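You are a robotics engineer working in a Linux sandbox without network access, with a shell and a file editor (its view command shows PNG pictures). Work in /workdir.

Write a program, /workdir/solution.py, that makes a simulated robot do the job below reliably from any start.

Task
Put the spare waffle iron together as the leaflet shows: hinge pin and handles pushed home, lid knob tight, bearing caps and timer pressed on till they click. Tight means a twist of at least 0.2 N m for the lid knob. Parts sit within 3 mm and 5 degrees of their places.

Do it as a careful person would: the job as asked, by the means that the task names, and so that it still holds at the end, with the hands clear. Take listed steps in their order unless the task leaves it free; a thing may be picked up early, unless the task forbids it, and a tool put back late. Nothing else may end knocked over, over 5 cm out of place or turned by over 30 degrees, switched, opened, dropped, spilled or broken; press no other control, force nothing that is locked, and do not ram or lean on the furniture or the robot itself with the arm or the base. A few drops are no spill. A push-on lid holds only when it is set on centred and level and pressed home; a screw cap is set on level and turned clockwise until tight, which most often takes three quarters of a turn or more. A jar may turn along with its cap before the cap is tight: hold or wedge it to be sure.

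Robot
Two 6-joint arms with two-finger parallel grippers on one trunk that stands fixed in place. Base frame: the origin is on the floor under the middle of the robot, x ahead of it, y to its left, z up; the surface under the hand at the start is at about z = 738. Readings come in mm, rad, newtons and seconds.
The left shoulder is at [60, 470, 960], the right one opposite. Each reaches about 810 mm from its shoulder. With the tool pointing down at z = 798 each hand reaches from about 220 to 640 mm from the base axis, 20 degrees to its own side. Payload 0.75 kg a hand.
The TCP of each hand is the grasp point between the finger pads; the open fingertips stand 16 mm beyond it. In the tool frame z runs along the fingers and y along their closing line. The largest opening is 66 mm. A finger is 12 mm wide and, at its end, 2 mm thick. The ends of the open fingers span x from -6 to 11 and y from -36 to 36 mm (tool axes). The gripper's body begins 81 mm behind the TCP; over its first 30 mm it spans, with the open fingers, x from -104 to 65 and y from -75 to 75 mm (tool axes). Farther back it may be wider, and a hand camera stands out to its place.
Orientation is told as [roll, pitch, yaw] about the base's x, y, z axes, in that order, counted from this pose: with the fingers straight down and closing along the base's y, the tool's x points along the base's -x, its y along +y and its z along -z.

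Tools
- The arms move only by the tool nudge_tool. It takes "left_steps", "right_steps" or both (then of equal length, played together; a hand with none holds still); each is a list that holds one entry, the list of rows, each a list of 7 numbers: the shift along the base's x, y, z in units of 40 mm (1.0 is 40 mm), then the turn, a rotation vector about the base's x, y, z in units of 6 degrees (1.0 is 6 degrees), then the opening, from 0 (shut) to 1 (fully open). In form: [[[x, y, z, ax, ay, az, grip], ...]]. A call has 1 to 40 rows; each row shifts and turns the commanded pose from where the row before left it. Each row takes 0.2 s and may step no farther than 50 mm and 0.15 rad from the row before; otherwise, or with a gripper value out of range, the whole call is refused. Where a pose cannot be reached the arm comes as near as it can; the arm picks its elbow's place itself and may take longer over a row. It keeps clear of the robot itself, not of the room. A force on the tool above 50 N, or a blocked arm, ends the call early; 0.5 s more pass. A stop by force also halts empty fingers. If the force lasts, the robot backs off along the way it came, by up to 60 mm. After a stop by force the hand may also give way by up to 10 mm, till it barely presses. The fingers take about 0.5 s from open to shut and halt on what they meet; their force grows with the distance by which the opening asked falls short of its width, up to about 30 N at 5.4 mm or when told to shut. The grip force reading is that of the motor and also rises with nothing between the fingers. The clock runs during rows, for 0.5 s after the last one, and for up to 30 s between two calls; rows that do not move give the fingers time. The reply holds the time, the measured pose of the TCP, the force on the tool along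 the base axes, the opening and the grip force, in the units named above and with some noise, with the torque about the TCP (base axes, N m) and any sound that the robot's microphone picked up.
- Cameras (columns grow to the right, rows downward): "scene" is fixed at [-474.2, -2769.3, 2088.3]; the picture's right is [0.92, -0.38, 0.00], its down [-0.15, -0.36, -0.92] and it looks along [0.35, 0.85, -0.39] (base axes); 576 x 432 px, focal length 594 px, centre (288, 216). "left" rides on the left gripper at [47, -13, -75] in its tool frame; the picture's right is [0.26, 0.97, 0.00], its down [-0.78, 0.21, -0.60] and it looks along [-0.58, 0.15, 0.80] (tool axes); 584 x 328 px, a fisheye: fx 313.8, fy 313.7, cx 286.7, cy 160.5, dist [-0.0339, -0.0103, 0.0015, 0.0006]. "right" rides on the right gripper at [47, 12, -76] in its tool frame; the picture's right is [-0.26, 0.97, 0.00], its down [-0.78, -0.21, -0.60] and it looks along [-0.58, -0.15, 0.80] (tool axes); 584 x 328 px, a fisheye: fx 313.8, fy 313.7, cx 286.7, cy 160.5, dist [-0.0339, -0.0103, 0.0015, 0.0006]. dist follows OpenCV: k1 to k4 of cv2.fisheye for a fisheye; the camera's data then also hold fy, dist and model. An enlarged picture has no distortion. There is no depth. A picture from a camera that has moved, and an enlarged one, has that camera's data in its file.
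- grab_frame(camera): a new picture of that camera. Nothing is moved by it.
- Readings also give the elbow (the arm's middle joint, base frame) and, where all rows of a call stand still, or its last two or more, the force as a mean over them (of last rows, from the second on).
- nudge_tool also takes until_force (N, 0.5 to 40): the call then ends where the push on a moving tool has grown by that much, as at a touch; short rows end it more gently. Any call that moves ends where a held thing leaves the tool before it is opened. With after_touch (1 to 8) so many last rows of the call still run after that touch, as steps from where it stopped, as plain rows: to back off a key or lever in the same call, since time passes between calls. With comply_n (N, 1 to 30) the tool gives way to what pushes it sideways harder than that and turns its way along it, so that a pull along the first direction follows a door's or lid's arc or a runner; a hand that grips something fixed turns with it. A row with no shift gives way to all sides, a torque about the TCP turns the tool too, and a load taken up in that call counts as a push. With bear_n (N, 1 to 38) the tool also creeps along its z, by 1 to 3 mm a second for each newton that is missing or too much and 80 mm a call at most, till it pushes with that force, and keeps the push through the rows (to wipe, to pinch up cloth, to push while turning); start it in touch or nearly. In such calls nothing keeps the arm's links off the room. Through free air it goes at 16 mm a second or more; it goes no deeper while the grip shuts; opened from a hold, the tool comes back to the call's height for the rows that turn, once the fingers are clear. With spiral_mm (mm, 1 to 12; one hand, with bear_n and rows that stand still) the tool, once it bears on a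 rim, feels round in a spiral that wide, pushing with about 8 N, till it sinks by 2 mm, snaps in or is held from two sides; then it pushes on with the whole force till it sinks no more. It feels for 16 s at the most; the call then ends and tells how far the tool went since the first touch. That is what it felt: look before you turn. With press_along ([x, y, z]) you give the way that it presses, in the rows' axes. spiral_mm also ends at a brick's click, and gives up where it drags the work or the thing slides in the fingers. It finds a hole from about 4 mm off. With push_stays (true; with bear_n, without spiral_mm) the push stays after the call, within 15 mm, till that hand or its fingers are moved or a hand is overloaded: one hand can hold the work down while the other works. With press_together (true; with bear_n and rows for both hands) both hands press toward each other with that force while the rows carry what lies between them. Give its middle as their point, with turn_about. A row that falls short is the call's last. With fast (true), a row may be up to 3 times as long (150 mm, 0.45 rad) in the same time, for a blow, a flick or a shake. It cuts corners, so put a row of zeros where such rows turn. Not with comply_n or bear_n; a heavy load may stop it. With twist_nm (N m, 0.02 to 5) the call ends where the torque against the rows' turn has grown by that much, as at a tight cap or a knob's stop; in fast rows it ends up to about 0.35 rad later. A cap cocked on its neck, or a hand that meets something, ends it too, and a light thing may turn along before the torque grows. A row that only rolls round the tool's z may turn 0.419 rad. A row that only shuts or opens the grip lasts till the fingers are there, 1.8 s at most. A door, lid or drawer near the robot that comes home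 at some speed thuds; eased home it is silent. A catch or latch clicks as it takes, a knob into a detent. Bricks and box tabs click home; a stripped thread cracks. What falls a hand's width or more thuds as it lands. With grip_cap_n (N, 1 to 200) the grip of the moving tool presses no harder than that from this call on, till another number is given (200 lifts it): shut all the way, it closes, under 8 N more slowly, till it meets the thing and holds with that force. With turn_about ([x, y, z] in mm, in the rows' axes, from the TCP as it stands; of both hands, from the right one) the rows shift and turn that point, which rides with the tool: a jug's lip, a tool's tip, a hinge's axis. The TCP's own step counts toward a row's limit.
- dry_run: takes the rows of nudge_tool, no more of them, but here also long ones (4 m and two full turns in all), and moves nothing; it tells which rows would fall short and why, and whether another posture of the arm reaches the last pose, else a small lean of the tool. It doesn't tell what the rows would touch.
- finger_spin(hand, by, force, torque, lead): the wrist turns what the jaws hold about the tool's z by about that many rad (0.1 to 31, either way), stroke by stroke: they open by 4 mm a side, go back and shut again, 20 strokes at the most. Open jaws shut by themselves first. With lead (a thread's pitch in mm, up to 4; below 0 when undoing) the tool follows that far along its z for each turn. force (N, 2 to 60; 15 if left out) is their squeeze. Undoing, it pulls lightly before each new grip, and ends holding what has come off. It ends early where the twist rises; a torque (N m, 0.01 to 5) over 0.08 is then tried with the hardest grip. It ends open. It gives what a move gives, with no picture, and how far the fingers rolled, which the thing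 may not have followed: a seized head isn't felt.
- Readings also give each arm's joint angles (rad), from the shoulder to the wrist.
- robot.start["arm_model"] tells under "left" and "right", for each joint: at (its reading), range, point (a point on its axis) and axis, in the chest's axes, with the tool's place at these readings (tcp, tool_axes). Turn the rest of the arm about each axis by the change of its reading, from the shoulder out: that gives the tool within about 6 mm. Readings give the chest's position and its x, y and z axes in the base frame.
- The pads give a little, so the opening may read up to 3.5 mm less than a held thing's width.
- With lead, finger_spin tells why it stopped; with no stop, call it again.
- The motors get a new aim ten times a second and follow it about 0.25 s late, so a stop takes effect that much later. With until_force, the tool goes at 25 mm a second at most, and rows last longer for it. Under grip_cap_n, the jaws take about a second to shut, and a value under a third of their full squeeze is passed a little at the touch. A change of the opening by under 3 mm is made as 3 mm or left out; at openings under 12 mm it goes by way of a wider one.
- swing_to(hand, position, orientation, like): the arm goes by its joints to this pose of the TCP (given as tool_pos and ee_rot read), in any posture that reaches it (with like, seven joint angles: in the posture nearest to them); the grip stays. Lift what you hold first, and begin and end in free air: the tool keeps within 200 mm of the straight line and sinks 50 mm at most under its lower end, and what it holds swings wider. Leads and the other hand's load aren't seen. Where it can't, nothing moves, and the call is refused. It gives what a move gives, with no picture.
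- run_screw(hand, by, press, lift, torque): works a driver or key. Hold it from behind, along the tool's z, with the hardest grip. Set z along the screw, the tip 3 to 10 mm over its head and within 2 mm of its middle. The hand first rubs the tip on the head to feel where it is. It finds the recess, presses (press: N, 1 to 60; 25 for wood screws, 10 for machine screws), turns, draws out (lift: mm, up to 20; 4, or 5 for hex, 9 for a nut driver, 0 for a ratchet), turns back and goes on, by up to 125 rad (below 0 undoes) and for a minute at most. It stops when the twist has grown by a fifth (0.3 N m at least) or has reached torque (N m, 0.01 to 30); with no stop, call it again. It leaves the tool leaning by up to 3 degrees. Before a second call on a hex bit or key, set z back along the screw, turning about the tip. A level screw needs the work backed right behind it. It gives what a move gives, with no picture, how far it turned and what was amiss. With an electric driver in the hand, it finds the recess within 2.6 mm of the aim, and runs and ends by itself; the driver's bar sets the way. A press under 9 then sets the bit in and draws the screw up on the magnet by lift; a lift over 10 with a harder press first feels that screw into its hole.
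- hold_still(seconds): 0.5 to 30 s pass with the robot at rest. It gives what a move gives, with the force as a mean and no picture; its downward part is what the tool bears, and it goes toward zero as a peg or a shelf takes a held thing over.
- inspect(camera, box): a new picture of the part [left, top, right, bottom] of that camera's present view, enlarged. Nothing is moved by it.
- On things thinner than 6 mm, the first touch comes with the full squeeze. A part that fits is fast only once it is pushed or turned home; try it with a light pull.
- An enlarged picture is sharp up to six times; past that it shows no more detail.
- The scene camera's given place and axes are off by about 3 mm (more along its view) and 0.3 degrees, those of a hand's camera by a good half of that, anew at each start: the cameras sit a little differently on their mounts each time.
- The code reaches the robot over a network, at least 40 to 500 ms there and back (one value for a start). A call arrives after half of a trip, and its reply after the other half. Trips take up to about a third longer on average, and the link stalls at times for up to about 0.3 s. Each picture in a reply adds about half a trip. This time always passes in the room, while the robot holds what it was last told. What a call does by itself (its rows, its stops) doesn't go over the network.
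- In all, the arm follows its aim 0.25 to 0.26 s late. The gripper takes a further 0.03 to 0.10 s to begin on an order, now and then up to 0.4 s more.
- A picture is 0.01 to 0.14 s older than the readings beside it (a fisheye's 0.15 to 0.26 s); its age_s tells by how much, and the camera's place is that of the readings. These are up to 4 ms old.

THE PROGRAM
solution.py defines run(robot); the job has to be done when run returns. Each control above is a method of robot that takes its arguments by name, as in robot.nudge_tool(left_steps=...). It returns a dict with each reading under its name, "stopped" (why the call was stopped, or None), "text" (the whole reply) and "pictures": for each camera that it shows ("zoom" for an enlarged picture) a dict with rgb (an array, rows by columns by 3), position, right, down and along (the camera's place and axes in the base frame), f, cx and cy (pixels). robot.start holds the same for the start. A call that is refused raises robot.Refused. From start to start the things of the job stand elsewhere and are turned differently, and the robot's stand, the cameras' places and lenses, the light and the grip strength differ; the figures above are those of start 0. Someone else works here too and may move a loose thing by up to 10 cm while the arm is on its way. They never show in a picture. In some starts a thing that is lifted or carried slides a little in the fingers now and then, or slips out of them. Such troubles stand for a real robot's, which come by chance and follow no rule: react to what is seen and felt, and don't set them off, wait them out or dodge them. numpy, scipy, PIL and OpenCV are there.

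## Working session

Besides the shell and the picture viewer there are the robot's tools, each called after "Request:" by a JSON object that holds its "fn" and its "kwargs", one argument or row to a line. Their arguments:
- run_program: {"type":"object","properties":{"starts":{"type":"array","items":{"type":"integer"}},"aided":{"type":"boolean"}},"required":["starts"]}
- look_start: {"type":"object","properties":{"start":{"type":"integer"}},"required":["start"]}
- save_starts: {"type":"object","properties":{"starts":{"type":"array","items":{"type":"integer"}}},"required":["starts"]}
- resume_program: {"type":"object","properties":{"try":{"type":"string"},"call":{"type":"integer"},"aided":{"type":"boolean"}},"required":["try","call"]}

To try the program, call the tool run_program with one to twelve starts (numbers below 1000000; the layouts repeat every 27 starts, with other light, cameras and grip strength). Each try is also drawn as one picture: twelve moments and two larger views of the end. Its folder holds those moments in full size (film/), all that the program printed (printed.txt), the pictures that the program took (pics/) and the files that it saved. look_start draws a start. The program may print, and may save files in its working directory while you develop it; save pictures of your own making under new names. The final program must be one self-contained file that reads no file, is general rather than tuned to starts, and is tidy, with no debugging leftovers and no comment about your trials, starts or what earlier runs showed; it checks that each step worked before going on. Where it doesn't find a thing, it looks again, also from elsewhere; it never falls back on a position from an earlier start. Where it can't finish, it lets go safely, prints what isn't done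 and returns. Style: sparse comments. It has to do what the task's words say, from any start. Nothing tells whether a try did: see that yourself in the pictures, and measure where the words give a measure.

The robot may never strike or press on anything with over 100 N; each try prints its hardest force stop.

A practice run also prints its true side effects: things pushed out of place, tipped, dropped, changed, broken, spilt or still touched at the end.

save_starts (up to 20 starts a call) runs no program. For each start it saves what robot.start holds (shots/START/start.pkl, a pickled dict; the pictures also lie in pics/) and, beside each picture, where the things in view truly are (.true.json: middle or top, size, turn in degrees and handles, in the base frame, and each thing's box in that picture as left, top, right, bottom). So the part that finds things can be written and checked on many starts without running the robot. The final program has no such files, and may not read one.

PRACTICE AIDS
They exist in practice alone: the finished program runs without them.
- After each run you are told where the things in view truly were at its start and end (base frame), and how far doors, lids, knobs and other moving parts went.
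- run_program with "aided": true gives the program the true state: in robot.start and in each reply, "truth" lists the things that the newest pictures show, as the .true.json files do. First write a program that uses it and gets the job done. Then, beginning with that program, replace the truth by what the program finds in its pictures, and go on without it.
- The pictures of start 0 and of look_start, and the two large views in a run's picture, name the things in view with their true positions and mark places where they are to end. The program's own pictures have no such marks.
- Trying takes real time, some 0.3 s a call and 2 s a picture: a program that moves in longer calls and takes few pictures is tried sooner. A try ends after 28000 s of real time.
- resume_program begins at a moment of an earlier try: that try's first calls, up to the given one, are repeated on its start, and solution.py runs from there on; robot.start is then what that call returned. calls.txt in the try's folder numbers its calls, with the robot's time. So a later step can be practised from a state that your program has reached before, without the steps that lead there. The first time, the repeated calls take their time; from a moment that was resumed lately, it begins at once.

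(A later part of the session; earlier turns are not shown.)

```bash
cd /workdir && cat src/m_job.py
```

```text
# ---------------------------------------------------------------- the leaflet's steps

ORDER = (PAN, BLOCK, BLOCK, HOUSING, CAP, CAP, HANDLE, EARED, BOSSED, LID, PIN, KNOB, TIMER, HANDLE)
ROLL, TIGHT, TIGHT_AT_LEAST = 2.6, 0.5, 0.36
CAP_PRESSES = presses_on((0, 0, 36.2), EY, 26) + presses_on((0, 0, 36.2), EX, 16)
TIMER_PRESSES = presses_on((0, 0, 19.5), EX, 30)
PIN_PRESSES = presses_on((0, -28, 20), EX, 14)


class Job(Pair):
    done = 0

    def steps(self):
        frame, housing, lid = self.frame, self.housing, self.lid
        handle = lambda base, z: Seat(HANDLE, base, flat(221, 0, z), 66, -EX, (-37, 0, 10))
        return [(self.fit_pan, Seat(PAN, frame, flat(0, 0, 18), 5)),
                *[(self.fit_block, Seat(BLOCK, frame, flat(x, 0, 92), 12)) for x in (-150, 150)],
                (self.fit_housing, Seat(HOUSING, frame, flat(0, 0, 106), 12)),
                *[(self.fit_clip, Seat(CAP, frame, flat(x, 0, 104), 28, short=4)) for x in (-150, 150)],
                (self.fit_handle, handle(housing, 10)),
                (self.fit_eared, Seat(EARED, housing, flat(0, 0, 4), 22, short=7)),
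                (self.fit_bossed, Seat(BOSSED, housing, flat(0, 0, 23), 6)),
                (self.fit_lid, Seat(LID, housing, flat(0, 0, 30), 15, mouth=(-116, 0, -8))),
                (self.fit_pin, Seat(PIN, housing, flat(-116, -13, 30), 60, EY, (0, 45, 10))),
                (self.fit_knob, Seat(KNOB, lid, flat(0, 0, 35), 15.6, short=5)),
                (self.fit_clip, Seat(TIMER, lid, flat(57.75, 0, 36), 10, short=3.5)),
                (self.fit_handle, handle(lid, 12))]

    def plug_in(self, seat, arms, grips=None):
        self.install(seat, arms, lambda arm: self.enter(arm, seat) and self.slide_in(arm, seat), grips)

    def lay_on(self, seat, arms, within):
        def go_in(arm):
            self.advance(arm, lambda: seat.tool(), -EZ, 5.0, 2.0, step=3.0)
            self.true_up(arm, seat, within)
            return seat.out() < 4
        self.install(seat, arms, go_in)

    def insist(self, seat, *limits):
        if not seat.holds(*limits):
            seat.part.fitted = False
            raise Trouble(f"the {seat.kind.name} does not sit in its place")

    def fit_pan(self, seat):
        self.lay_on(seat, [self.right], 1.2)
        self.insist(seat, 1.5, 2.4, 3)

    def fit_block(self, seat):
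        self.plug_in(seat, self.arms[::-1])
        self.insist(seat, 2.5)

    def fit_housing(self, seat):
        if not seat.part.fitted:
            self.stage_housing(seat)
            self.bring_by_both(seat, self.left)
            self.release_by_both(seat.part, seat.base, seat.local)
        self.review(seat)
        self.insist(seat, 2.5)

    def fit_clip(self, seat):
        clicks = self.clicks
        self.plug_in(seat, self.arms[::-1])
        self.insist(seat, 6.5)
        self.press(seat, CAP_PRESSES if seat.kind is CAP else TIMER_PRESSES, 38.0)
        if self.clicks == clicks:
            self.review(seat)
            self.insist(seat, 4, 2.5, 5)
            if self.tries < 2 or not seat.holds(1.0):
                raise Trouble(f"the {seat.kind.name} has not clicked")

    def push_home(self, seat, face):
        for _ in range(2):
            if seat.out() > 1.0:
                self.poke(self.right, seat, face)
        if not seat.holds(1.8, 4, 45):
            raise Trouble(f"the {seat.kind.name} is not home")

    def fit_handle(self, seat):
        go_in = lambda arm: self.enter(arm, seat) and (self.slide_in(arm, seat, 2) or seat.out() < 25)
        self.install(seat, [self.right], go_in, [g for g in every_grip(HANDLE) if g.T[0, 0] > 0])
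        self.push_home(seat, vec(37, 0, 12))

    def fit_eared(self, seat):
        """Both hands bring the grid into the housing; then the right one sways its ears into the notches."""
        part, arm = seat.part, self.right
        if not part.fitted:
            self.stage_eared(seat)
            self.bring_by_both(seat, arm)
            self.leave(self.left)
            try:
                self.sway_in(arm, seat)
            finally:
                self.release_by_both(part, seat.base, seat.local)
        self.review(seat)
        self.insist(seat, 2.0, 2.8, 1.8)

    def sway_in(self, arm, seat):
        part, held = seat.part, inv(seat.part.local)
        ear = apply(held, PAD)
        for k in range(4):
            self.advance(arm, lambda: seat.pose() @ held, -EZ, 4.0, 2.0, step=3.0)
            self.study(arm, seat, 1.5)
            self.report(seat)
            if seat.holds(1.8, 4, 1.8):
                return self.true_up(arm, seat, 1.3)
            self.play(arm, [seat.pose(-1) @ pose(ear + 2.5 * np.sin(a / 3) * EX, rz((1.5 + k) * DEG * np.sin(a)))
                            @ pose(-ear) @ held for a in np.arange(1, 37) * np.pi / 6], -2 * EZ)

    def fit_bossed(self, seat):
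        """The left arm cannot hold the grid out so far, so the frame comes to meet it."""
        if not seat.part.fitted and seat.part.centre()[1] > 0:
            self.frame_to_left(615)
        self.lay_on(seat, self.arms, 1.0)
        self.insist(seat, 1.8, 2.5, 2.5)

    def fit_lid(self, seat):
        """The lid goes over the grid's stud first, then its knuckle is swayed in between the lugs."""
        self.slide_frame(self.stops[1], self.left)
        x, y = apply(inv(self.housing.pose()), self.of_kind(BOSSED)[0].pose()[:3, 3])[:2]
        stud = Seat(LID, self.housing, flat(x, y, 30, y / 116), 25, mouth=seat.mouth, short=19)
        stud.part = self.lid

        def go_in(arm):
            if not self.enter(arm, stud):
                return False
            self.play(arm, [stud.pose(19 - k / 4) @ flat(0, 0, 0, 2.5 * DEG * np.sin(k * np.pi / 4))
                            @ inv(self.lid.local) for k in range(1, 37)])
            self.study(arm, seat, 2.0)
            self.report(seat)
            if apply(inv(seat.pose()) @ self.lid.pose(), (-116, 0, 0))[2] > 15:
                return False
            self.advance(arm, lambda: seat.tool(), -EZ, 6.0, 2.0, step=3.0)
            self.true_up(arm, seat, 0.9, (48, 0, 0))
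            return seat.out() < 3
        self.install(stud, [self.right], go_in, [g for g in every_grip(LID) if g.T[0, 0] > 0])
        self.report(seat)
        self.insist(seat, 2.0, 4.0, 3)

    def fit_pin(self, seat):
        self.plug_in(seat, [self.right], [g for g in every_grip(PIN) if g.T[1, 0] < 0])
        self.push_home(seat, vec(0, -45, 10))
        for _ in range(2):
            if abs(seat.part.pose()[2, 0]) > 2.5 * DEG:
                self.press(seat, PIN_PRESSES, 2.0)
                self.review(seat)

    def roll(self, arm, q, start, end, step=0.14, **how):
        """Turns the wrist alone; the other joints stay at q."""
        self.get_in_step(arm)
        angles = np.linspace(start, end, int(abs(end - start) / step) + 2)[1:]
        return self.send({arm: arm.rows([np.r_[q[:5], a] for a in angles]) + arm.still(2)}, **how)

    def stroke(self, arm, seat, sense):
        """Grips the knob and turns it once as far as the wrist goes; True if it has become tight."""
        self.set_grip(arm, 44)
        self.roll(arm, arm.q, arm.q[5], -sense * ROLL)
        axis = lambda: apply(seat.pose(), (0, 0, 14)) + seat.aside()
        self.settle(arm, lambda: pose(axis() + PAD[2] * EZ, rz(yaw_of(arm.pose() @ pose(R=DOWN))) @ DOWN), 0.7, 3)
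        q = arm.q
        self.set_grip(arm, 0)
        if arm.width < 22:
            raise Trouble("the fingers missed the lid knob")
        if self.roll(arm, q, q[5], sense * ROLL, **({"twist_nm": 0.25} if sense > 0 else {})):
            return False
        twists = [0.0]
        for aim in np.arange(arm.q[5], min(arm.q[5] + 0.8, ROLL + 0.35), 3 * DEG):
            self.roll(arm, q, aim, aim + 3 * DEG, 0.03)
            twists.append(abs(self.reply[arm.hand + "_moment"][2]))
            if min(twists[-2:]) > TIGHT:
                break
        self.roll(arm, q, arm.q[5], arm.q[5])
        return np.mean(twists[-3:]) > TIGHT_AT_LEAST

    def turn_knob(self, seat, senses):
        """Makes strokes till the knob is tight; False if they run out first."""
        arm, knob, tight = self.right, seat.part, False
        _, grip = self.handiest([arm], knob, spin_grips())
        self.reach_for(arm, knob, grip)
        self.watch(self.left, knob.centre())
        for sense in senses:
            tight = self.stroke(arm, seat, sense)
            self.unsettle(0.5)
            knob.loosen(spread(0.5, 0.5, 1.5, 1, 1, 0.1))
            for view in self.pictures([self.left], knob.centre(), 200):
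                self.measure_work(view)
            self.report(seat)
            if tight:
                break
        self.draw_back(arm, 46)
        self.review(seat)
        return tight

    def fit_knob(self, seat):
        if not seat.part.fitted:
            stud = apply(inv(self.lid.pose()), self.of_kind(BOSSED)[0].pose()[:3, 3])
            seat.local = flat(*np.clip(stud[:2], -0.8, 0.8), 35)
            self.plug_in(seat, [self.right], spin_grips())
            self.insist(seat, 9)
        if not self.turn_knob(seat, [1] * 9):
            raise Trouble("the lid knob does not get tight")
        if not seat.holds(2.0):
            self.turn_knob(seat, [-1] * 3)
            raise Trouble("the lid knob binds before it is down")

    def centre_lid(self, seat):
        """The lid can swing a little on its pin, and the knob's twist takes it along."""
        arm, stem = self.right, vec(165, 0, 22)
        for _ in range(4):
            _, grip = self.handiest([arm], self.lid, grips_at(stem, EY, 14.2, play=9))
            self.make_way(arm, self.lid.pose() @ grip.T @ pose(-55 * EZ))
            self.unsettle()
            for view in self.pictures(self.arms[::-1], apply(self.lid.pose(), stem), 300):
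                self.measure_work(view)
            self.report(seat)
            if abs(seat.aside(stem) @ seat.pose()[:3, 1]) < 1.5:
                return
            self.reach_for(arm, self.lid, grip)
            self.set_grip(arm, 0)
            aside = lambda: apply(inv(seat.pose() @ grip.T) @ arm.pose(), PAD)[1] * arm.pose()[:3, 1]
            goal = shifted(arm.pose(), -aside())
            self.advance(arm, lambda: goal, -unit(aside()), 3.0, near=0.2, step=1.5)
            self.relax(arm)
            self.lid.put(self.housing, seat.local, spread(0.7, 1.0, 0.3, 0.2, 0.2, 0.5))
            self.draw_back(arm, grip.opening)
        if not seat.holds(2.0, 2.0, 1.0):
            raise Trouble("the lid does not lie square on the housing")

    def free_hands(self):
        for arm in self.arms:
            part = arm.held
            if part is not None and not arm.has_hold():
                arm.held, arm.borne = None, 0.0
                part.put(self.table, self.laid_like(part, UPRIGHT), np.zeros((6, 6)))
                self.lose(part)
            if arm.held is None and arm.touching is not None:
                self.relax(arm)
                self.draw_back(arm, arm.width + 16)
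        for arm in self.arms:
            if arm.held is not None:
                self.put_back(arm)
            arm.grip = 1.0

    def attempt(self, action, most):
        for self.tries in range(most):
            try:
                if self.tries:
                    self.free_hands()
                if self.tries and self.frame.fitted:
                    self.find_work()
                if self.lost:
                    self.survey()
                return action()
            except (Trouble, self.robot.Refused, np.linalg.LinAlgError) as trouble:
                self.troubled(trouble)
                if self.tries == most - 1 or isinstance(trouble, Missing):
                    raise

    def troubled(self, trouble):
        pass

    def do_step(self, step, seat):
        if seat.part is None or not seat.part.fitted:
            hand = min(SIDE, key=lambda hand: outreach(hand, seat.pose()))
            seat.part = min((p for p in self.of_kind(seat.kind) if not p.fitted), key=lambda p: outreach(hand, p.pose()))
        step(seat)

    def recheck(self, step, seat):
        """Does a step again if its part has worked loose since."""
        if seat.part.fitted:
            self.look_over(min(self.arms, key=lambda arm: outreach(arm.hand, seat.pose())), seat.part)
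            seat.part.loosen(spread(*0.3 + 1.5 * np.abs(seat.local_way), 1, 1, 1))
            self.review(seat)
        if not (seat.part.fitted and seat.holds(1.3, 3, 4)):
            self.do_step(step, seat)

    def assemble(self, steps):
        self.frame.fitted = True
        for step, seat in steps:
            self.attempt(lambda: self.do_step(step, seat), 5)
            self.done += 1

    def check_over(self, steps):
        self.attempt(lambda: self.centre_lid(next(seat for _, seat in steps if seat.kind is LID)), 3)
        for step, seat in steps:
            if seat.kind in (HANDLE, PIN) or self.pops and seat.kind in (CAP, TIMER):
                self.attempt(lambda: self.recheck(step, seat), 3)

    def work(self):
        for arm in self.arms:
            self.rest(arm)
        for arm in self.arms[::-1]:
            self.calibrate_mount(arm)
            self.get_bearings(arm)
            self.rest(arm)
        self.survey()
        self.plan_table()
        self.attempt(self.prepare, 8)
        steps = self.steps()
        self.assemble(steps)
        self.check_over(steps)

    def stand_back(self):
        for action in (self.free_hands, self.free_hands, lambda: self.rest(self.left), lambda: self.rest(self.right)):
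            try:
                action()
            except (Trouble, self.robot.Refused) as trouble:
                print(f"While clearing the hands: {trouble}.")


def run(robot):
    job = Job(robot)
    try:
        job.work()
        print("The waffle iron is assembled.")
    except (Trouble, robot.Refused, np.linalg.LinAlgError) as trouble:
        print(f"Stopped: {trouble}. Not done: {', '.join(k.name for k in ORDER[job.done:]) or 'the last check'}.")
    finally:
        job.stand_back()
```

```bash
cd /workdir && cat src/k_table.py
```

```text
# ---------------------------------------------------------------- making room, and drawing the frame within reach

WORK_X, WORK_Y = 372, -130
CELL = 5.0
BACKS = {HANDLE: presses_on((0, 0, 23), EX, 34, 50), PIN: presses_on((0, -28, 23), EY, 16, 50)}


class Workplace(Hands):
    def plan_table(self):
        """The table reaches at least as far as the parts on it; the frame is to come to its near edge."""
        self.frame, self.housing, self.lid = (self.of_kind(kind)[0] for kind in (FRAME, HOUSING, LID))
        self.axes = flat(*self.frame.local[:2, 3], 0, yaw_of(self.frame.local))
        P = apply(inv(self.axes), np.vstack([apply(p.local, p.kind.coarse) for p in self.parts]))[:, :2]
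        self.low, self.high, self.staged = P.min(0), P.max(0), np.eye(4)
        y = min(0, max(self.low[1] + 106, apply(inv(self.axes), (WORK_X, WORK_Y + 150, 0))[1]))
        for work_y in WORK_Y - np.arange(0, 81, 20):
            x = (work_y - apply(self.axes, (0, y, 0))[1]) / self.axes[1, 0]
            self.lay_lanes(0, 0, x, y)
            if self.housing_places():
                break
        self.under_handles = apply(self.axes @ flat(x, y, 0), crust(corners((170, 262), pm(38), (0, 10)), 8.0))

    def lay_lanes(self, x0, y0, x, y):
        self.stops = [vec(x0, y), vec(x, y)]
        self.lanes = [(vec(x0 - 170, y - 105), vec(x0 + 170, max(y, y0) + 105)),
                      (vec(min(x, x0) - 170, y - 105), vec(max(x, x0) + 170, y + 105))]

    def footprint(self, kind, local):
        return thinned(apply(inv(self.axes) @ local, kind.coarse)[:, :2], 8.0)

    def from_lanes(self, P):
        return np.min([np.linalg.norm(P - np.clip(P, low, high), axis=-1) for low, high in self.lanes]
                      + [np.full(P.shape[:-1], 999.0)], axis=0)

    def covers(self, part, points):
        P = apply(part.pose(), part.kind.coarse)
        return cKDTree(points[:, :2]).query(P[:, :2])[0].min() < 20

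    def in_lane(self, part):
        return (self.from_lanes(self.footprint(part.kind, part.local)).min() < 14
                or part.kind in SMALL and part.kind is not BLOCK and self.covers(part, self.under_handles))

    def spots(self, part, rests, apart, ignore=(), also=()):
        """Free poses on the table for a part, each with the room that it has to spare."""
        origin = self.low - 320
        grid = np.moveaxis(np.indices(((self.high + 320 - origin) / CELL).astype(int)), 0, -1) * CELL + origin
        cells = lambda P: tuple(np.clip(np.round((P - origin) / CELL).astype(int), 0, np.array(grid.shape[:2]) - 1).T)
        empty = np.ones(grid.shape[:2], np.uint8)
        taken = [apply(p.pose(), p.kind.skin) for p in self.parts if p is not part and p not in ignore]
        if part.kind in SMALL and part.kind is not BLOCK:
            taken.append(self.under_handles)
        for pan in self.of_kind(PAN):
            if pan is not part and pan.parent is self.table:
                inward = unit((shoulder("right") - pan.centre()) * (1, 1, 0))
                taken.append(apply(pan.pose(), PAN.skin) + inward * np.clip(outreach("right", pan.pose()) - 590, 0, 110))
        for P in taken + [self.leaflet, *also]:
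            empty[cells(apply(inv(self.axes), P)[:, :2])] = 0
        room = np.minimum(cv2.distanceTransform(empty, cv2.DIST_L2, 5) * CELL - apart, self.from_lanes(grid) - 22)
        on_table = np.minimum(grid - self.low, self.high - grid).min(-1) - 12
        middles = grid[::2, ::2][on_table[::2, ::2] > 0]
        found = []
        for rest in rests:
            P = apply(rest, part.kind.coarse)
            spare = np.full(len(middles), 99.0)
            for field, points in ((room, P), (on_table, P[P[:, 2] < 12])):
                for p in thinned(points[:, :2], 8.0 if part.kind in SMALL else 16.0):
                    spare = np.minimum(spare, field[cells(middles + p)])
            found += [(s, self.axes @ shifted(rest, (*m, 0))) for s, m in zip(spare, middles) if s > 0]
        return found

    def draw_nearer(self, part):
        """Drags a part that lies crosswise and far off towards the shoulder, with the fingertips on its back."""
        arm, grip = self.handiest(self.arms, part, BACKS[part.kind])
        inward = unit((shoulder(arm.hand) - part.centre()) * (1, 1, 0))
        others = np.vstack([apply(p.pose(), p.kind.coarse) for p in self.parts if p is not part])
        far = 0
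        while (far < outreach(arm.hand, part.pose()) - 520 and not self.covers(part, others - inward * (far + 5))
               and arm.joints(shifted(part.pose() @ grip.T, inward * (far + 5))) is not None):
            far += 5
        self.reach_for(arm, part, grip)
        self.advance(arm, lambda: part.pose() @ grip.T, -EZ, 5.0, 3.0)
        start = arm.pose()
        self.play(arm, [shifted(start, inward * d) for d in range(0, far + 1, 5)], -4 * EZ)
        local = shifted(part.local, (arm.pose() - start)[:3, 3] * (1, 1, 0))
        part.put(self.table, local, lying(local, 6, 6))
        self.relax(arm)
        self.draw_back(arm, grip.opening)
        self.sight(arm, part)

    def shift_to(self, part, arms, places):
        """Brings a part to the best of some (cost, pose on the table)."""
        places = sorted(places, key=lambda p: p[0])
        sides = [[p for p in places if k * (p[1][1, 3] - WORK_Y) > 0] for k in BOTH]
        places = [(cost, self.table.pose() @ T) for side in sides for cost, T in side[:12] + side[12:400:12]]
        grips = every_grip(part.kind) + askew_grips(part.kind)
        plan = self.choose(arms, part, grips, places)
        for _ in range(3):
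            if plan is None and places and part.kind in BACKS:
                self.draw_nearer(part)
                plan = self.choose(arms, part, grips, places)
        if plan is None:
            raise Trouble(f"no way to move the {part.kind.name}")
        _, arm, grip, place = plan
        self.take(arm, part, grip)
        self.set_down(arm, inv(self.table.pose()) @ place)

    def parking_places(self, part, also, rest):
        """Poses for a small part where the hand that is to fit it reaches it well."""
        rests = [flat(0, 0, 0, a * DEG) @ rest for a in range(0, 360, 30)]
        at_left = lambda T: apply(inv(self.axes), T[:3, 3])[0] < self.stops[1][0] - 170
        either = part.kind in (BLOCK, CAP) and not any(
            p.fitted or at_left(p.pose()) for p in self.of_kind(part.kind) if p is not part)
        places = []
        for spare, T in self.spots(part, rests, 24, also=also):
            out = (T[:3, 3] - shoulder("left" if either and at_left(T) else "right"))[:2]
            far = np.linalg.norm(out)
            across = abs(unit(out) @ T[:2, 0 if part.kind is PIN else 1]) if part.kind.turns else 0
            cost = max(0, far - 490) / 100 * (1 + across) + max(0, 290 - far) / 40 + max(spare / 40, (8 - spare) / 8)
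            places.append((cost, T))
        return places

    def park(self, part, also=()):
        """One that lies on its head is first turned onto a side."""
        if part.pose()[2, 2] < -0.5:
            self.shift_to(part, self.arms, self.parking_places(part, also, toppled(part.kind)[0]))
        self.shift_to(part, self.arms, self.parking_places(part, also, UPRIGHT))

    def put_back(self, arm):
        """Lays the held part down where it came from, or else at the nearest free place."""
        part = arm.held
        if arm.touching is not None:
            self.relax(arm)
            self.lift(arm)
        rests = [flat(0, 0, 0, a * DEG) for a in range(0, 360, 20)]
        rate = lambda T: (gap(T, part.rested)[0] / 300
                          + self.stance(arm, self.table.pose() @ T @ inv(part.local), part.kind.weight))
        for k in range(4):
            places = sorted((T for _, T in self.spots(part, rests, 25)[::7]), key=rate) if k else [part.rested]
            try:
                return self.set_down(arm, places[min(10 * k * k - 10 * k, len(places) - 1)])
            except Trouble:
                if arm.held is None or not arm.has_hold() or k == 3:
                    raise

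    def loose_small(self):
        return [p for p in self.parts if p.kind in SMALL and p.parent is self.table]

    def clear_spot(self, wanted):
        for p in self.loose_small():
            if self.covers(p, wanted):
                self.park(p, [wanted])

    def housing_places(self):
        """Both hands reach the housing if its long stem lies at the frame's front left corner."""
        corner = self.axes @ flat(*self.stops[-1] + (-190, -115), 0)
        rests = [flat(0, 0, 0, -a * DEG) for a in (17, 24, 31, 38, 45)]
        return [(np.linalg.norm(apply(T, (250, 0, 0)) - corner[:3, 3]) / 25 + abs(yaw_of(inv(corner) @ T) + 0.54) * 2
                 + max(0, 280 - apply(T, (232, 0, 0))[0]) / 8, T)
                for _, T in self.spots(self.housing, rests, 16, self.loose_small())]

    def move_large(self, part, arm, places):
        if not places:
            raise Trouble(f"no room for the {part.kind.name}")
        best = min(places, key=lambda p: p[0])
        self.clear_spot(apply(best[1], part.kind.skin))
        self.shift_to(part, [arm], [best])

    def lid_places(self):
        rest = flat(0, 0, 0, yaw_of(inv(self.axes) @ self.lid.local))
        return [(np.linalg.norm(T[:3, 3] - self.lid.local[:3, 3]) / 100, T)
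                for _, T in self.spots(self.lid, [rest], 14, self.loose_small())]

    def prepare(self):
        """Clears a lane, and brings the frame through it to where both hands reach all of it."""
        x, y = apply(inv(self.axes), self.frame.local[:3, 3])[:2]
        self.lay_lanes(x, y, *self.stops[1])
        if self.in_lane(self.lid):
            self.move_large(self.lid, self.right, self.lid_places())
        if gap(self.housing.local, self.staged)[0] > 20:
            self.move_large(self.housing, self.left, self.housing_places())
            self.staged = self.housing.local
        while waiting := [p for p in self.loose_small() if self.in_lane(p)]:
            self.park(min(waiting, key=lambda p: p.local[1, 3]))
        if self.lost:
            raise Trouble(f"the {self.lost[0].kind.name} has been moved")
        self.bring_frame()

    def frame_offset(self, stop):
        return apply(self.axes, (*stop, 0)) - self.frame.local[:3, 3]

    def drag_frame(self, arm, stop, press):
        frame, kept, start = self.frame, arm.bias.copy(), arm.pose()
        way = unit(self.frame_offset(stop))
        for _ in range(12):
            left = self.frame_offset(stop)
            if left @ way < 6:
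                break
            was = arm.pose()[:3, 3]
            goal = pose((*(was + unit(left) * min(35, np.linalg.norm(left)))[:2], start[2, 3]), start[:3, :3])
            path = self.line(arm, arm.pose(), goal, 4.0)
            if path is None:
                break
            push = (3 + 0.25 * press) * way - press * EZ
            free = self.send({arm: arm.rows(path, np.linspace(arm.pushing, push, len(path))) + arm.still(2)})
            arm.pushing = push
            self.advanced(arm, lambda: goal, way, 8)
            if free:
                off = arm.q - path[-1]
                arm.bias += 0.5 * off
            frame.local = shifted(frame.local, (arm.pose()[:3, 3] - was) * (1, 1, 0))
            frame.loosen(lying(frame.local, 5, 2.5))
            view = self.picture(arm)
            if not free or not (self.measure_work(view) if frame.fitted else self.measure(view, frame)):
                frame.loosen(lying(frame.local, 12, 4))
                break
        arm.bias = kept
        self.relax(arm)

    def pull_frame(self):
        """Hooks the fingertips behind the fence, and draws the frame to the table's near edge."""
        arm, frame, stop = self.right, self.frame, self.stops[0]
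        grips = [Grip(vec(0, -84 - 7 * np.sin(a), 18 + 7 * np.cos(a) + 5.5 * np.sin(a)), k * EX, rx(a) @ -EZ, 34, 0)
                 for a in np.arange(0, 41, 5) * DEG for k in BOTH]
        grips = [g for g in grips if g.T[1, 0] < 0]
        _, grip = self.handiest([arm], frame, grips, [shifted(frame.pose(), self.frame_offset(stop))])
        self.reach_for(arm, frame, grip)
        self.advance(arm, lambda: frame.pose() @ grip.T, -EZ, 10.0, 6.0)
        self.drag_frame(arm, stop, 12)
        self.glide(arm, shifted(arm.pose(), 15 * EZ), 5)
        self.draw_back(arm, grip.opening)
        self.sight(arm, frame)

    def slide_frame(self, stop, arm=None):
        """Moves the frame sideways by one of its posts."""
        for _ in range(3):
            offset = self.frame_offset(stop)
            if abs(offset @ self.axes[:3, 0]) < 15:
                return
            hand = arm or (self.left if offset[1] > 0 else self.right)
            x = -150 * SIDE[hand.hand]
            grips = grips_at((x, 0, 72), EY, 56, lean=70, play=5) + grips_at((x, 0, 80), EX, 30, 0.3, 70)
            _, grip = self.handiest([hand], self.frame, grips, [shifted(self.frame.pose(), offset)])
            self.reach_for(hand, self.frame, grip)
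            self.set_grip(hand, 0)
            self.drag_frame(hand, stop, 0)
            self.draw_back(hand, grip.opening)
            self.sight(hand, self.frame)

    def bring_frame(self):
        for _ in range(3):
            if self.frame_offset(self.stops[0]) @ self.axes[:3, 1] < -15:
                self.pull_frame()
        self.slide_frame(self.stops[1])
        self.lanes = []

    def frame_to_left(self, within):
        """Draws the frame along the table's edge till its middle is so near the left shoulder."""
        stop = self.stops[1].copy()
        while outreach("left", self.axes @ flat(*stop, 0)) > within:
            stop[0] -= 5
        self.clear_spot(apply(self.axes @ flat(*stop, 0), FRAME.coarse))
        self.slide_frame(stop, self.left)
```

```bash
cd /workdir && cat src/j_hands.py
```

```text
# ---------------------------------------------------------------- taking hold and putting down

PAD, TIP = vec(3, 0, 9), vec(3.4, 0, 16)


class Grip:
    """A pose of the tool in a part's axes; slant: the part turns so far as the fingers shut."""

    def __init__(self, point, closing, approach, width, cost, play=8.0, slant=0.0, sway=1.0):
        R = np.array([np.cross(closing, approach), closing, approach]).T
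        self.shut = pose(point - R @ PAD, R)
        self.T = pose(point - rz(slant) @ R @ PAD, rz(slant) @ R)
        self.width, self.cost, self.slant, self.sway = width, cost, slant, sway
        self.opening, self.gap = min(66.0, width + 2 * play), 0.0 if play else 3.0


def grips_at(point, closing, width, cost=0.0, lean=50, **how):
    closing = unit(closing)
    return [Grip(vec(*point), k * closing, rot(closing * a) @ -EZ, width, cost, **how)
            for a in np.arange(-lean, min(lean + 1, 180), 10) * DEG for k in BOTH]


def pokes_at(point, way):
    """Poses in which the shut fingers meet an upright face with the corner of their tips."""
    found = []
    for lean in (20, 30, 40, 50):
        for k in BOTH:
            closing, approach = k * np.cross(way, EZ), np.sin(lean * DEG) * way - np.cos(lean * DEG) * EZ
            R = np.array([np.cross(closing, approach), closing, approach]).T
            corner = TIP + 5 * np.sign(R[:, 0] @ way) * EX
            found.append(Grip(point + R @ (PAD - corner), closing, approach, 0, abs(lean - 40) / 40, play=0))
    return found


def presses_on(point, closing, opening, lean=20):
    """Poses in which the tips of the parted fingers stand on a level face."""
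    return [Grip(vec(*point) + g.T[:3, :3] @ (PAD - TIP), g.T[:3, 1], g.T[:3, 2], opening, 2 * (1 + g.T[2, 2]), play=0)
            for g in grips_at(point, closing, opening, lean=lean)]


def around(step):
    return [vec(np.cos(a), np.sin(a), 0) for a in np.arange(0, 360, step) * DEG]


def every_grip(kind):
    if kind is PAN:
        return [g for k in BOTH for g in
                grips_at((0, k * 88.5, 24), EY, 3) + grips_at((k * 99, 0, 11.5), EX, 2, 0.3)
                + grips_at((k * 99, 25, 11.5), EX, 2, 0.6) + grips_at((k * 99, -25, 11.5), EX, 2, 0.6)]
    if kind is HOUSING:
        return [g for u in around(15) if u[0] > 0.6 and abs(u[1]) > 0.3
                for g in grips_at(92.2 * u + 15 * EZ, u, 5.5, 0.5 * abs(u[1]), 20, sway=4)]
    if kind is EARED:
        return [g for k in BOTH for g in grips_at((0, 106 * k, 15), EX, 28, lean=30, sway=2)] + [
            g for u in around(10) if abs(u[0]) > 0.3
            for g in grips_at(84 * u + 26 * EZ, u, 6, 1.6 - abs(u[1]), 40, play=6, sway=2)]
    if kind is BOSSED:
        return [g for u in around(15)[:12] for g in grips_at((0, 0, 26), u, 22, play=10)]
    if kind is LID:
        return grips_at((48, 0, 43), EY, 22.6, lean=30)
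    if kind is BLOCK:
        return grips_at((0, 0, 27), EY, 38, lean=180) + grips_at((0, 0, 23), EX, 24, 0.25, 180)
    if kind is CAP:
        return grips_at((0, 0, 22), EY, 49, lean=180, play=7) + grips_at((0, 0, 33), EX, 31, 0.8, 180)
    if kind is PIN:
        return grips_at((0, -32, 11), EX, 20, lean=180)
    if kind is KNOB:
        return [g for u in around(30)[:6] for g in grips_at((0, 0, 14), u, 30, lean=180)]
    if kind is TIMER:
        return grips_at((0, 0, 13), EY, 36, lean=180) + grips_at((0, 0, 13), EX, 48, 0.3, 180, play=7)
    return grips_at((10, 0, 11), EY, 24, lean=180)


def spin_grips():
    """Grips on the knob that put its axis on that of the wrist."""
    return [Grip(12.5 * EZ + 2.6 * np.cross(u, -EZ), u, -EZ, 30, 0) for u in around(30)]


def askew_grips(kind):
    """Rough grips on a long part that is too far off to be met squarely."""
    if kind not in (HANDLE, PIN):
        return []
    point, closing, width = ((0, 0, 11), EY, 24) if kind is HANDLE else ((0, -30, 11), EX, 20)
    return [g for slant in (-35, -20, 20, 35)
            for g in grips_at(point, closing, width, 0.5 + abs(slant) / 40, play=21, slant=slant * DEG, sway=4)]


class Hands(Finder):
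    tries = 0

    def stance(self, arm, T, weight=0.0):
        """How awkward a pose of the tool is; infinite if it is out of reach."""
        q = arm.joints(T) if T[2, 2] < -0.1 else None
        if q is None:
            return np.inf
        return (0.7 * np.arccos(max(-1.0, min(1.0, -T[2, 2]))) + 0.2 * abs(q[3]) + 0.08 * abs(q[5])
                + 1.5 * max(0, 0.95 - q[2]) + 2 * max(0, 0.55 - q[4])
                + 0.6 * max(0, arm.effort(q, weight) - STRAIN))

    def worst_stance(self, arm, poses, weight=0.0):
        """The worst stance on a way; infinite also if the wrist would have to turn past its stop."""
        worst = max(self.stance(arm, T, weight) for T in poses)
        if worst < np.inf and np.any(np.abs(np.diff([arm.joints(T)[5] for T in poses])) > 2.5):
            return np.inf
        return worst

    def choose(self, arms, part, grips, places, way=45 * EZ):
        """The handiest (cost, arm, grip, place) to bring a part to one of the (cost, pose) places, or None."""
        rooms, best = {}, (np.inf,)

        def free(arm, grip, at, *without):
            if (arm, without) not in rooms:
                rooms[arm, without] = Room(self, arm, False, without)
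            return rooms[arm, without].clearance(arm.joints(at), grip.opening) > 1.0

        picks = []
        for arm in arms:
            for grip in grips:
                T = part.pose() @ grip.T
                cost = grip.cost + self.stance(arm, T, part.kind.weight)
                if cost < np.inf and arm.joints(T @ pose(-55 * EZ)) is not None:
                    picks.append((cost, arm, grip))
        for first, arm, grip in sorted(picks, key=lambda p: p[0]):
            if first >= best[0] or not free(arm, grip, part.pose() @ grip.T):
                continue
            ends = []
            for extra, place in places:
                if first + extra < best[0]:
                    T = place @ grip.shut
                    cost = first + extra + max(self.stance(arm, B, part.kind.weight) for B in (T, shifted(T, way)))
                    if cost < np.inf and arm.effort(arm.joints(T), part.kind.weight) < STRENGTH:
                        ends.append((cost, place))
            for cost, place in sorted(ends, key=lambda e: e[0])[:6]:
                if cost < best[0] and free(arm, grip, place @ grip.shut, part):
                    best = cost, arm, grip, place
        return best if len(best) > 1 else None

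    def handiest(self, arms, part, grips, poses=()):
        """The best (arm, grip) for a part that is to pass through the given poses."""
        rooms = {arm: Room(self, arm, partner=False) for arm in arms}
        rated = [(g.cost + self.worst_stance(arm, [T @ g.T for T in (part.pose(), *poses)]), arm, g)
                 for arm in arms for g in grips]
        for cost, arm, grip in sorted(rated, key=lambda r: r[0]):
            T = part.pose() @ grip.T
            if cost < np.inf and arm.joints(T @ pose(-55 * EZ)) is not None:
                if rooms[arm].clearance(arm.joints(T @ pose(-grip.gap * EZ)), grip.opening) > 0.5:
                    return arm, grip
        raise Trouble(f"no hand gets at the {part.kind.name}")

    def make_way(self, arm, T):
        """Brings the tool to T, with the other arm out of the way if need be."""
        try:
            if Room(self, arm).from_partner(arm.joints(T)) < 18:
                raise Trouble("the other hand is there")
            self.travel(arm, T)
        except Trouble:
            if arm.held and not arm.has_hold():
                raise
            self.rest(self.other(arm))
            self.travel(arm, T)

    def sight(self, arm, part):
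        """Measures a part that lies before the hand, and what is around it; returns how far it has moved."""
        view, was = self.picture(arm), part.pose()
        if part.fitted:
            self.unsettle()
            self.measure_work(view)
        else:
            loosen = lambda much: part.loosen(lying(part.local, 2.5 * much, 2.5 * much))
            loosen(1)
            if not self.search(view, [part], loosen):
                raise self.lose(part)
            self.measure_all(view, part)
        return gap(was, part.pose())[0]

    def reach_for(self, arm, part, grip):
        at = lambda back: part.pose() @ grip.T @ pose(-back * EZ)
        self.make_way(arm, at(55))
        if self.sight(arm, part) > 18:
            raise Trouble(f"the {part.kind.name} has moved")
        arm.grip = grip.opening / 66
        self.glide(arm, at(30), 6)
        self.settle(arm, lambda: at(26), 1.5, 3)
        self.glide(arm, at(5), 6)
        arm.touching = part
        self.advance(arm, lambda: at(0), at(0)[:3, 2], 4.0, near=1.0)

    def grasp(self, arm, part, grip):
        self.set_grip(arm, 0)
        arm.hold, arm.slipped = grip, False
        if not arm.has_hold() or arm.width > grip.width + 4:
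            self.draw_back(arm, grip.opening)
            raise Trouble(f"the fingers missed the {part.kind.name}")
        off = inv(part.pose() @ grip.T @ pose(PAD)) @ arm.pose() @ pose(PAD)
        off = pose(off[:3, 3] * (1, 0, 1), ry(rotvec(off[:3, :3])[1]))
        part.put(arm, pose(PAD) @ inv(grip.shut @ pose(PAD) @ off), np.zeros((6, 6)))
        arm.held = part
        self.doubt_hold(arm, grip.sway)

    def doubt_hold(self, arm, much):
        part = arm.held
        part.loosen(seen_from(inv(part.local) @ pose(PAD), spread(0.8, 0.25, 0.8, 0.8, 1.5, 0.6) * much ** 2))

    def laid_like(self, part, local):
        """Where a part lies on the table, given that it rests on the same face as at local."""
        lies = inv(self.table.pose()) @ part.pose()
        return pose((*lies[:2, 3], local[2, 3]), rz(yaw_of(lies @ inv(local))) @ local[:3, :3])

    def slide_nearer(self, arm, ease):
        """Slides the held part over the table to where the shoulder lifts it with ease."""
        T, things, weight = arm.pose(), Room(self, arm).things, arm.held.kind.weight
        P = apply(T, np.vstack([self.load_of(arm), hand_points(arm.width)]))
        apart, inward = min(12, nearest(things, P, 20).min() - 1), unit((shoulder(arm.hand) - T[:3, 3]) * (1, 1, 0))
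        found = [(max(arm.effort(arm.q, weight), ease), 0 * EZ)]
        for angle in np.arange(-60, 61, 15) * DEG:
            for far in range(10, 200, 10):
                shift = far * rz(angle) @ inward
                q = arm.joints(shifted(T, shift), 0.15)
                if q is None or nearest(things, P + shift, 20).min() < apart:
                    break
                found.append((max(arm.effort(q, weight), ease) + far / 500, shift))
        shift = min(found, key=lambda f: f[0])[1]
        if any(shift):
            self.glide(arm, shifted(T, shift), 5)

    def lift(self, arm, height=30):
        part, ease = arm.held, EASE - 0.4 * min(self.tries, 3)
        if part.pose()[2, 3] < self.table.pose()[2, 3] + 8 and arm.effort(arm.q, part.kind.weight) > ease:
            self.slide_nearer(arm, ease)
        if gap(self.table.pose() @ part.rested, part.pose())[0] < 130:
            part.rested = self.laid_like(part, part.rested)
        arm.borne, arm.borne_at, arm.touching = part.kind.weight, apply(part.local, part.kind.centre), None
        self.glide(arm, self.raised(arm, arm.pose(), height), 6)

    def measure_held(self, view, arm):
        if not arm.has_hold():
            raise Trouble(f"the {arm.held.kind.name} slipped out")
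        return self.search(view, [arm.held], lambda much: self.doubt_hold(arm, much))

    def take(self, arm, part, grip):
        self.reach_for(arm, part, grip)
        if part.parent is self.table:
            part.rested = part.local
        self.grasp(arm, part, grip)
        self.lift(arm)
        self.doubt_hold(arm, grip.sway)
        self.measure_held(self.picture(arm), arm)

    def advance(self, arm, goal, way, most, firm=0.0, near=0.5, step=4.0):
        """Moves along way till goal() is near and holds against firm newtons, or pushing with most is in vain.

        Returns how far off the goal still is.
        """
        off = lambda: goal()[:3, 3] - arm.pose()[:3, 3]
        force, was, trim, clicks, soft = 0.0, 0.0, np.zeros(3), self.clicks, arm.softness(way)
        for _ in range(45):
            before = off() @ way
            if before < near and (was >= firm or before < -4):
                break
            lead = np.clip(before + 0.3, 0.5, 2.0 if force > 1.5 else step)
            path = self.line(arm, arm.pose(), shifted(goal(), (lead - before) * way + trim), 2.0)
            if path is None:
                break
            path += [path[-1]] * int(abs(force - was) / 3)
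            push = np.outer(np.linspace(was, force, len(path) + 1)[1:], way)
            if not self.send({arm: arm.rows(path, push) + arm.still(1)}):
                self.get_in_step(arm)
                was = 0.0
                break
            was, gain = force, before - off() @ way
            self.advanced(arm, goal, way, force)
            aside = off() - (off() @ way) * way
            trim = 0.85 * trim + 0.6 * unit(aside) * max(0, np.linalg.norm(aside) - 0.4)
            trim *= min(1, 2.5 / (np.linalg.norm(trim) + 1e-9))
            stalled = gain < 0.35 * lead
            if self.clicks > clicks or stalled and force >= most:
                break
            if stalled or off() @ way < near:
                force = min(most, force + min(2.0, 2.5 / soft) + 0.35 * force)
            else:
                force = max(0, force - max(0, gain - lead) / soft)
        arm.pushing, arm.eased = was * way, arm.joints(shifted(goal(), -(off() @ way) * way), 0.0)
        return off() @ way

    def advanced(self, arm, goal, way, force):
        pass

    def relax(self, *arms):
        """Stops pushing, and stays where the tool is."""
        count = 1 + int(max(np.linalg.norm(arm.pushing) for arm in arms) / 4)
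        fading, plans = np.linspace(1, 0, count + 1)[1:], {}
        for arm in arms:
            arm.side[1:3] = 0
            arm.last = arm.q if arm.eased is None else (arm.q + arm.eased) / 2
            plans[arm] = arm.rows([arm.last] * count, np.outer(fading, arm.pushing)) + arm.still(1)
            arm.pushing = np.zeros(3)
        self.send(plans)

    def let_go(self, arm, base, local, cov):
        part = arm.held
        arm.borne = 0.0
        self.relax(arm)
        part.put(base, local, cov)
        arm.held = None
        self.draw_back(arm, arm.hold.opening)

    def draw_back(self, arm, opening):
        self.set_grip(arm, opening)
        self.glide(arm, arm.pose() @ pose(-30 * EZ), 5)
        arm.touching, arm.grip = None, 1.0
        self.glide(arm, arm.pose() @ pose(-25 * EZ), 8)

    def set_down(self, arm, local):
        """Puts the held part on the table and measures where it lies."""
        part = arm.held
        at = lambda up: shifted(self.table.pose() @ local, up * EZ) @ inv(part.local)
        self.make_way(arm, at(30))
        self.doubt_hold(arm, 1.5)
        self.measure_held(self.picture(arm), arm)
        self.glide(arm, at(8), 6)
        arm.touching = self.table
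        self.advance(arm, lambda: at(0), -EZ, 6.0, 2.0)
        local, held = self.laid_like(part, local), part.local
        self.let_go(arm, self.table, local, lying(local, 2.0, 2.0))
        try:
            self.sight(arm, part)
        except Trouble:
            self.shed(arm, part, held)
            raise

    def shed(self, arm, part, held):
        """Strips off a part that has come along on a finger, by setting it down again and moving on past it."""
        view, opened = self.picture(arm), (arm.width - arm.hold.width) / 2 * EY
        fit = max((Fit(view, part.shape, inv(arm.eye.local) @ shifted(held, k * opened), spread(2, 2, 2, 3, 3, 3))
                   .best(self.belief.dice) for k in BOTH), key=Fit.worth)
        if fit.worth() > 0.55:
            T = shifted(arm.pose(), (part.pose() - arm.eye.pose() @ fit.C)[:3, 3])
            self.glide(arm, shifted(T, 6 * EZ), 6)
            arm.touching = self.table
            self.advance(arm, lambda: shifted(T, -14 * EZ), -EZ, 6.0)
            self.relax(arm)
            self.draw_back(arm, 66)
```

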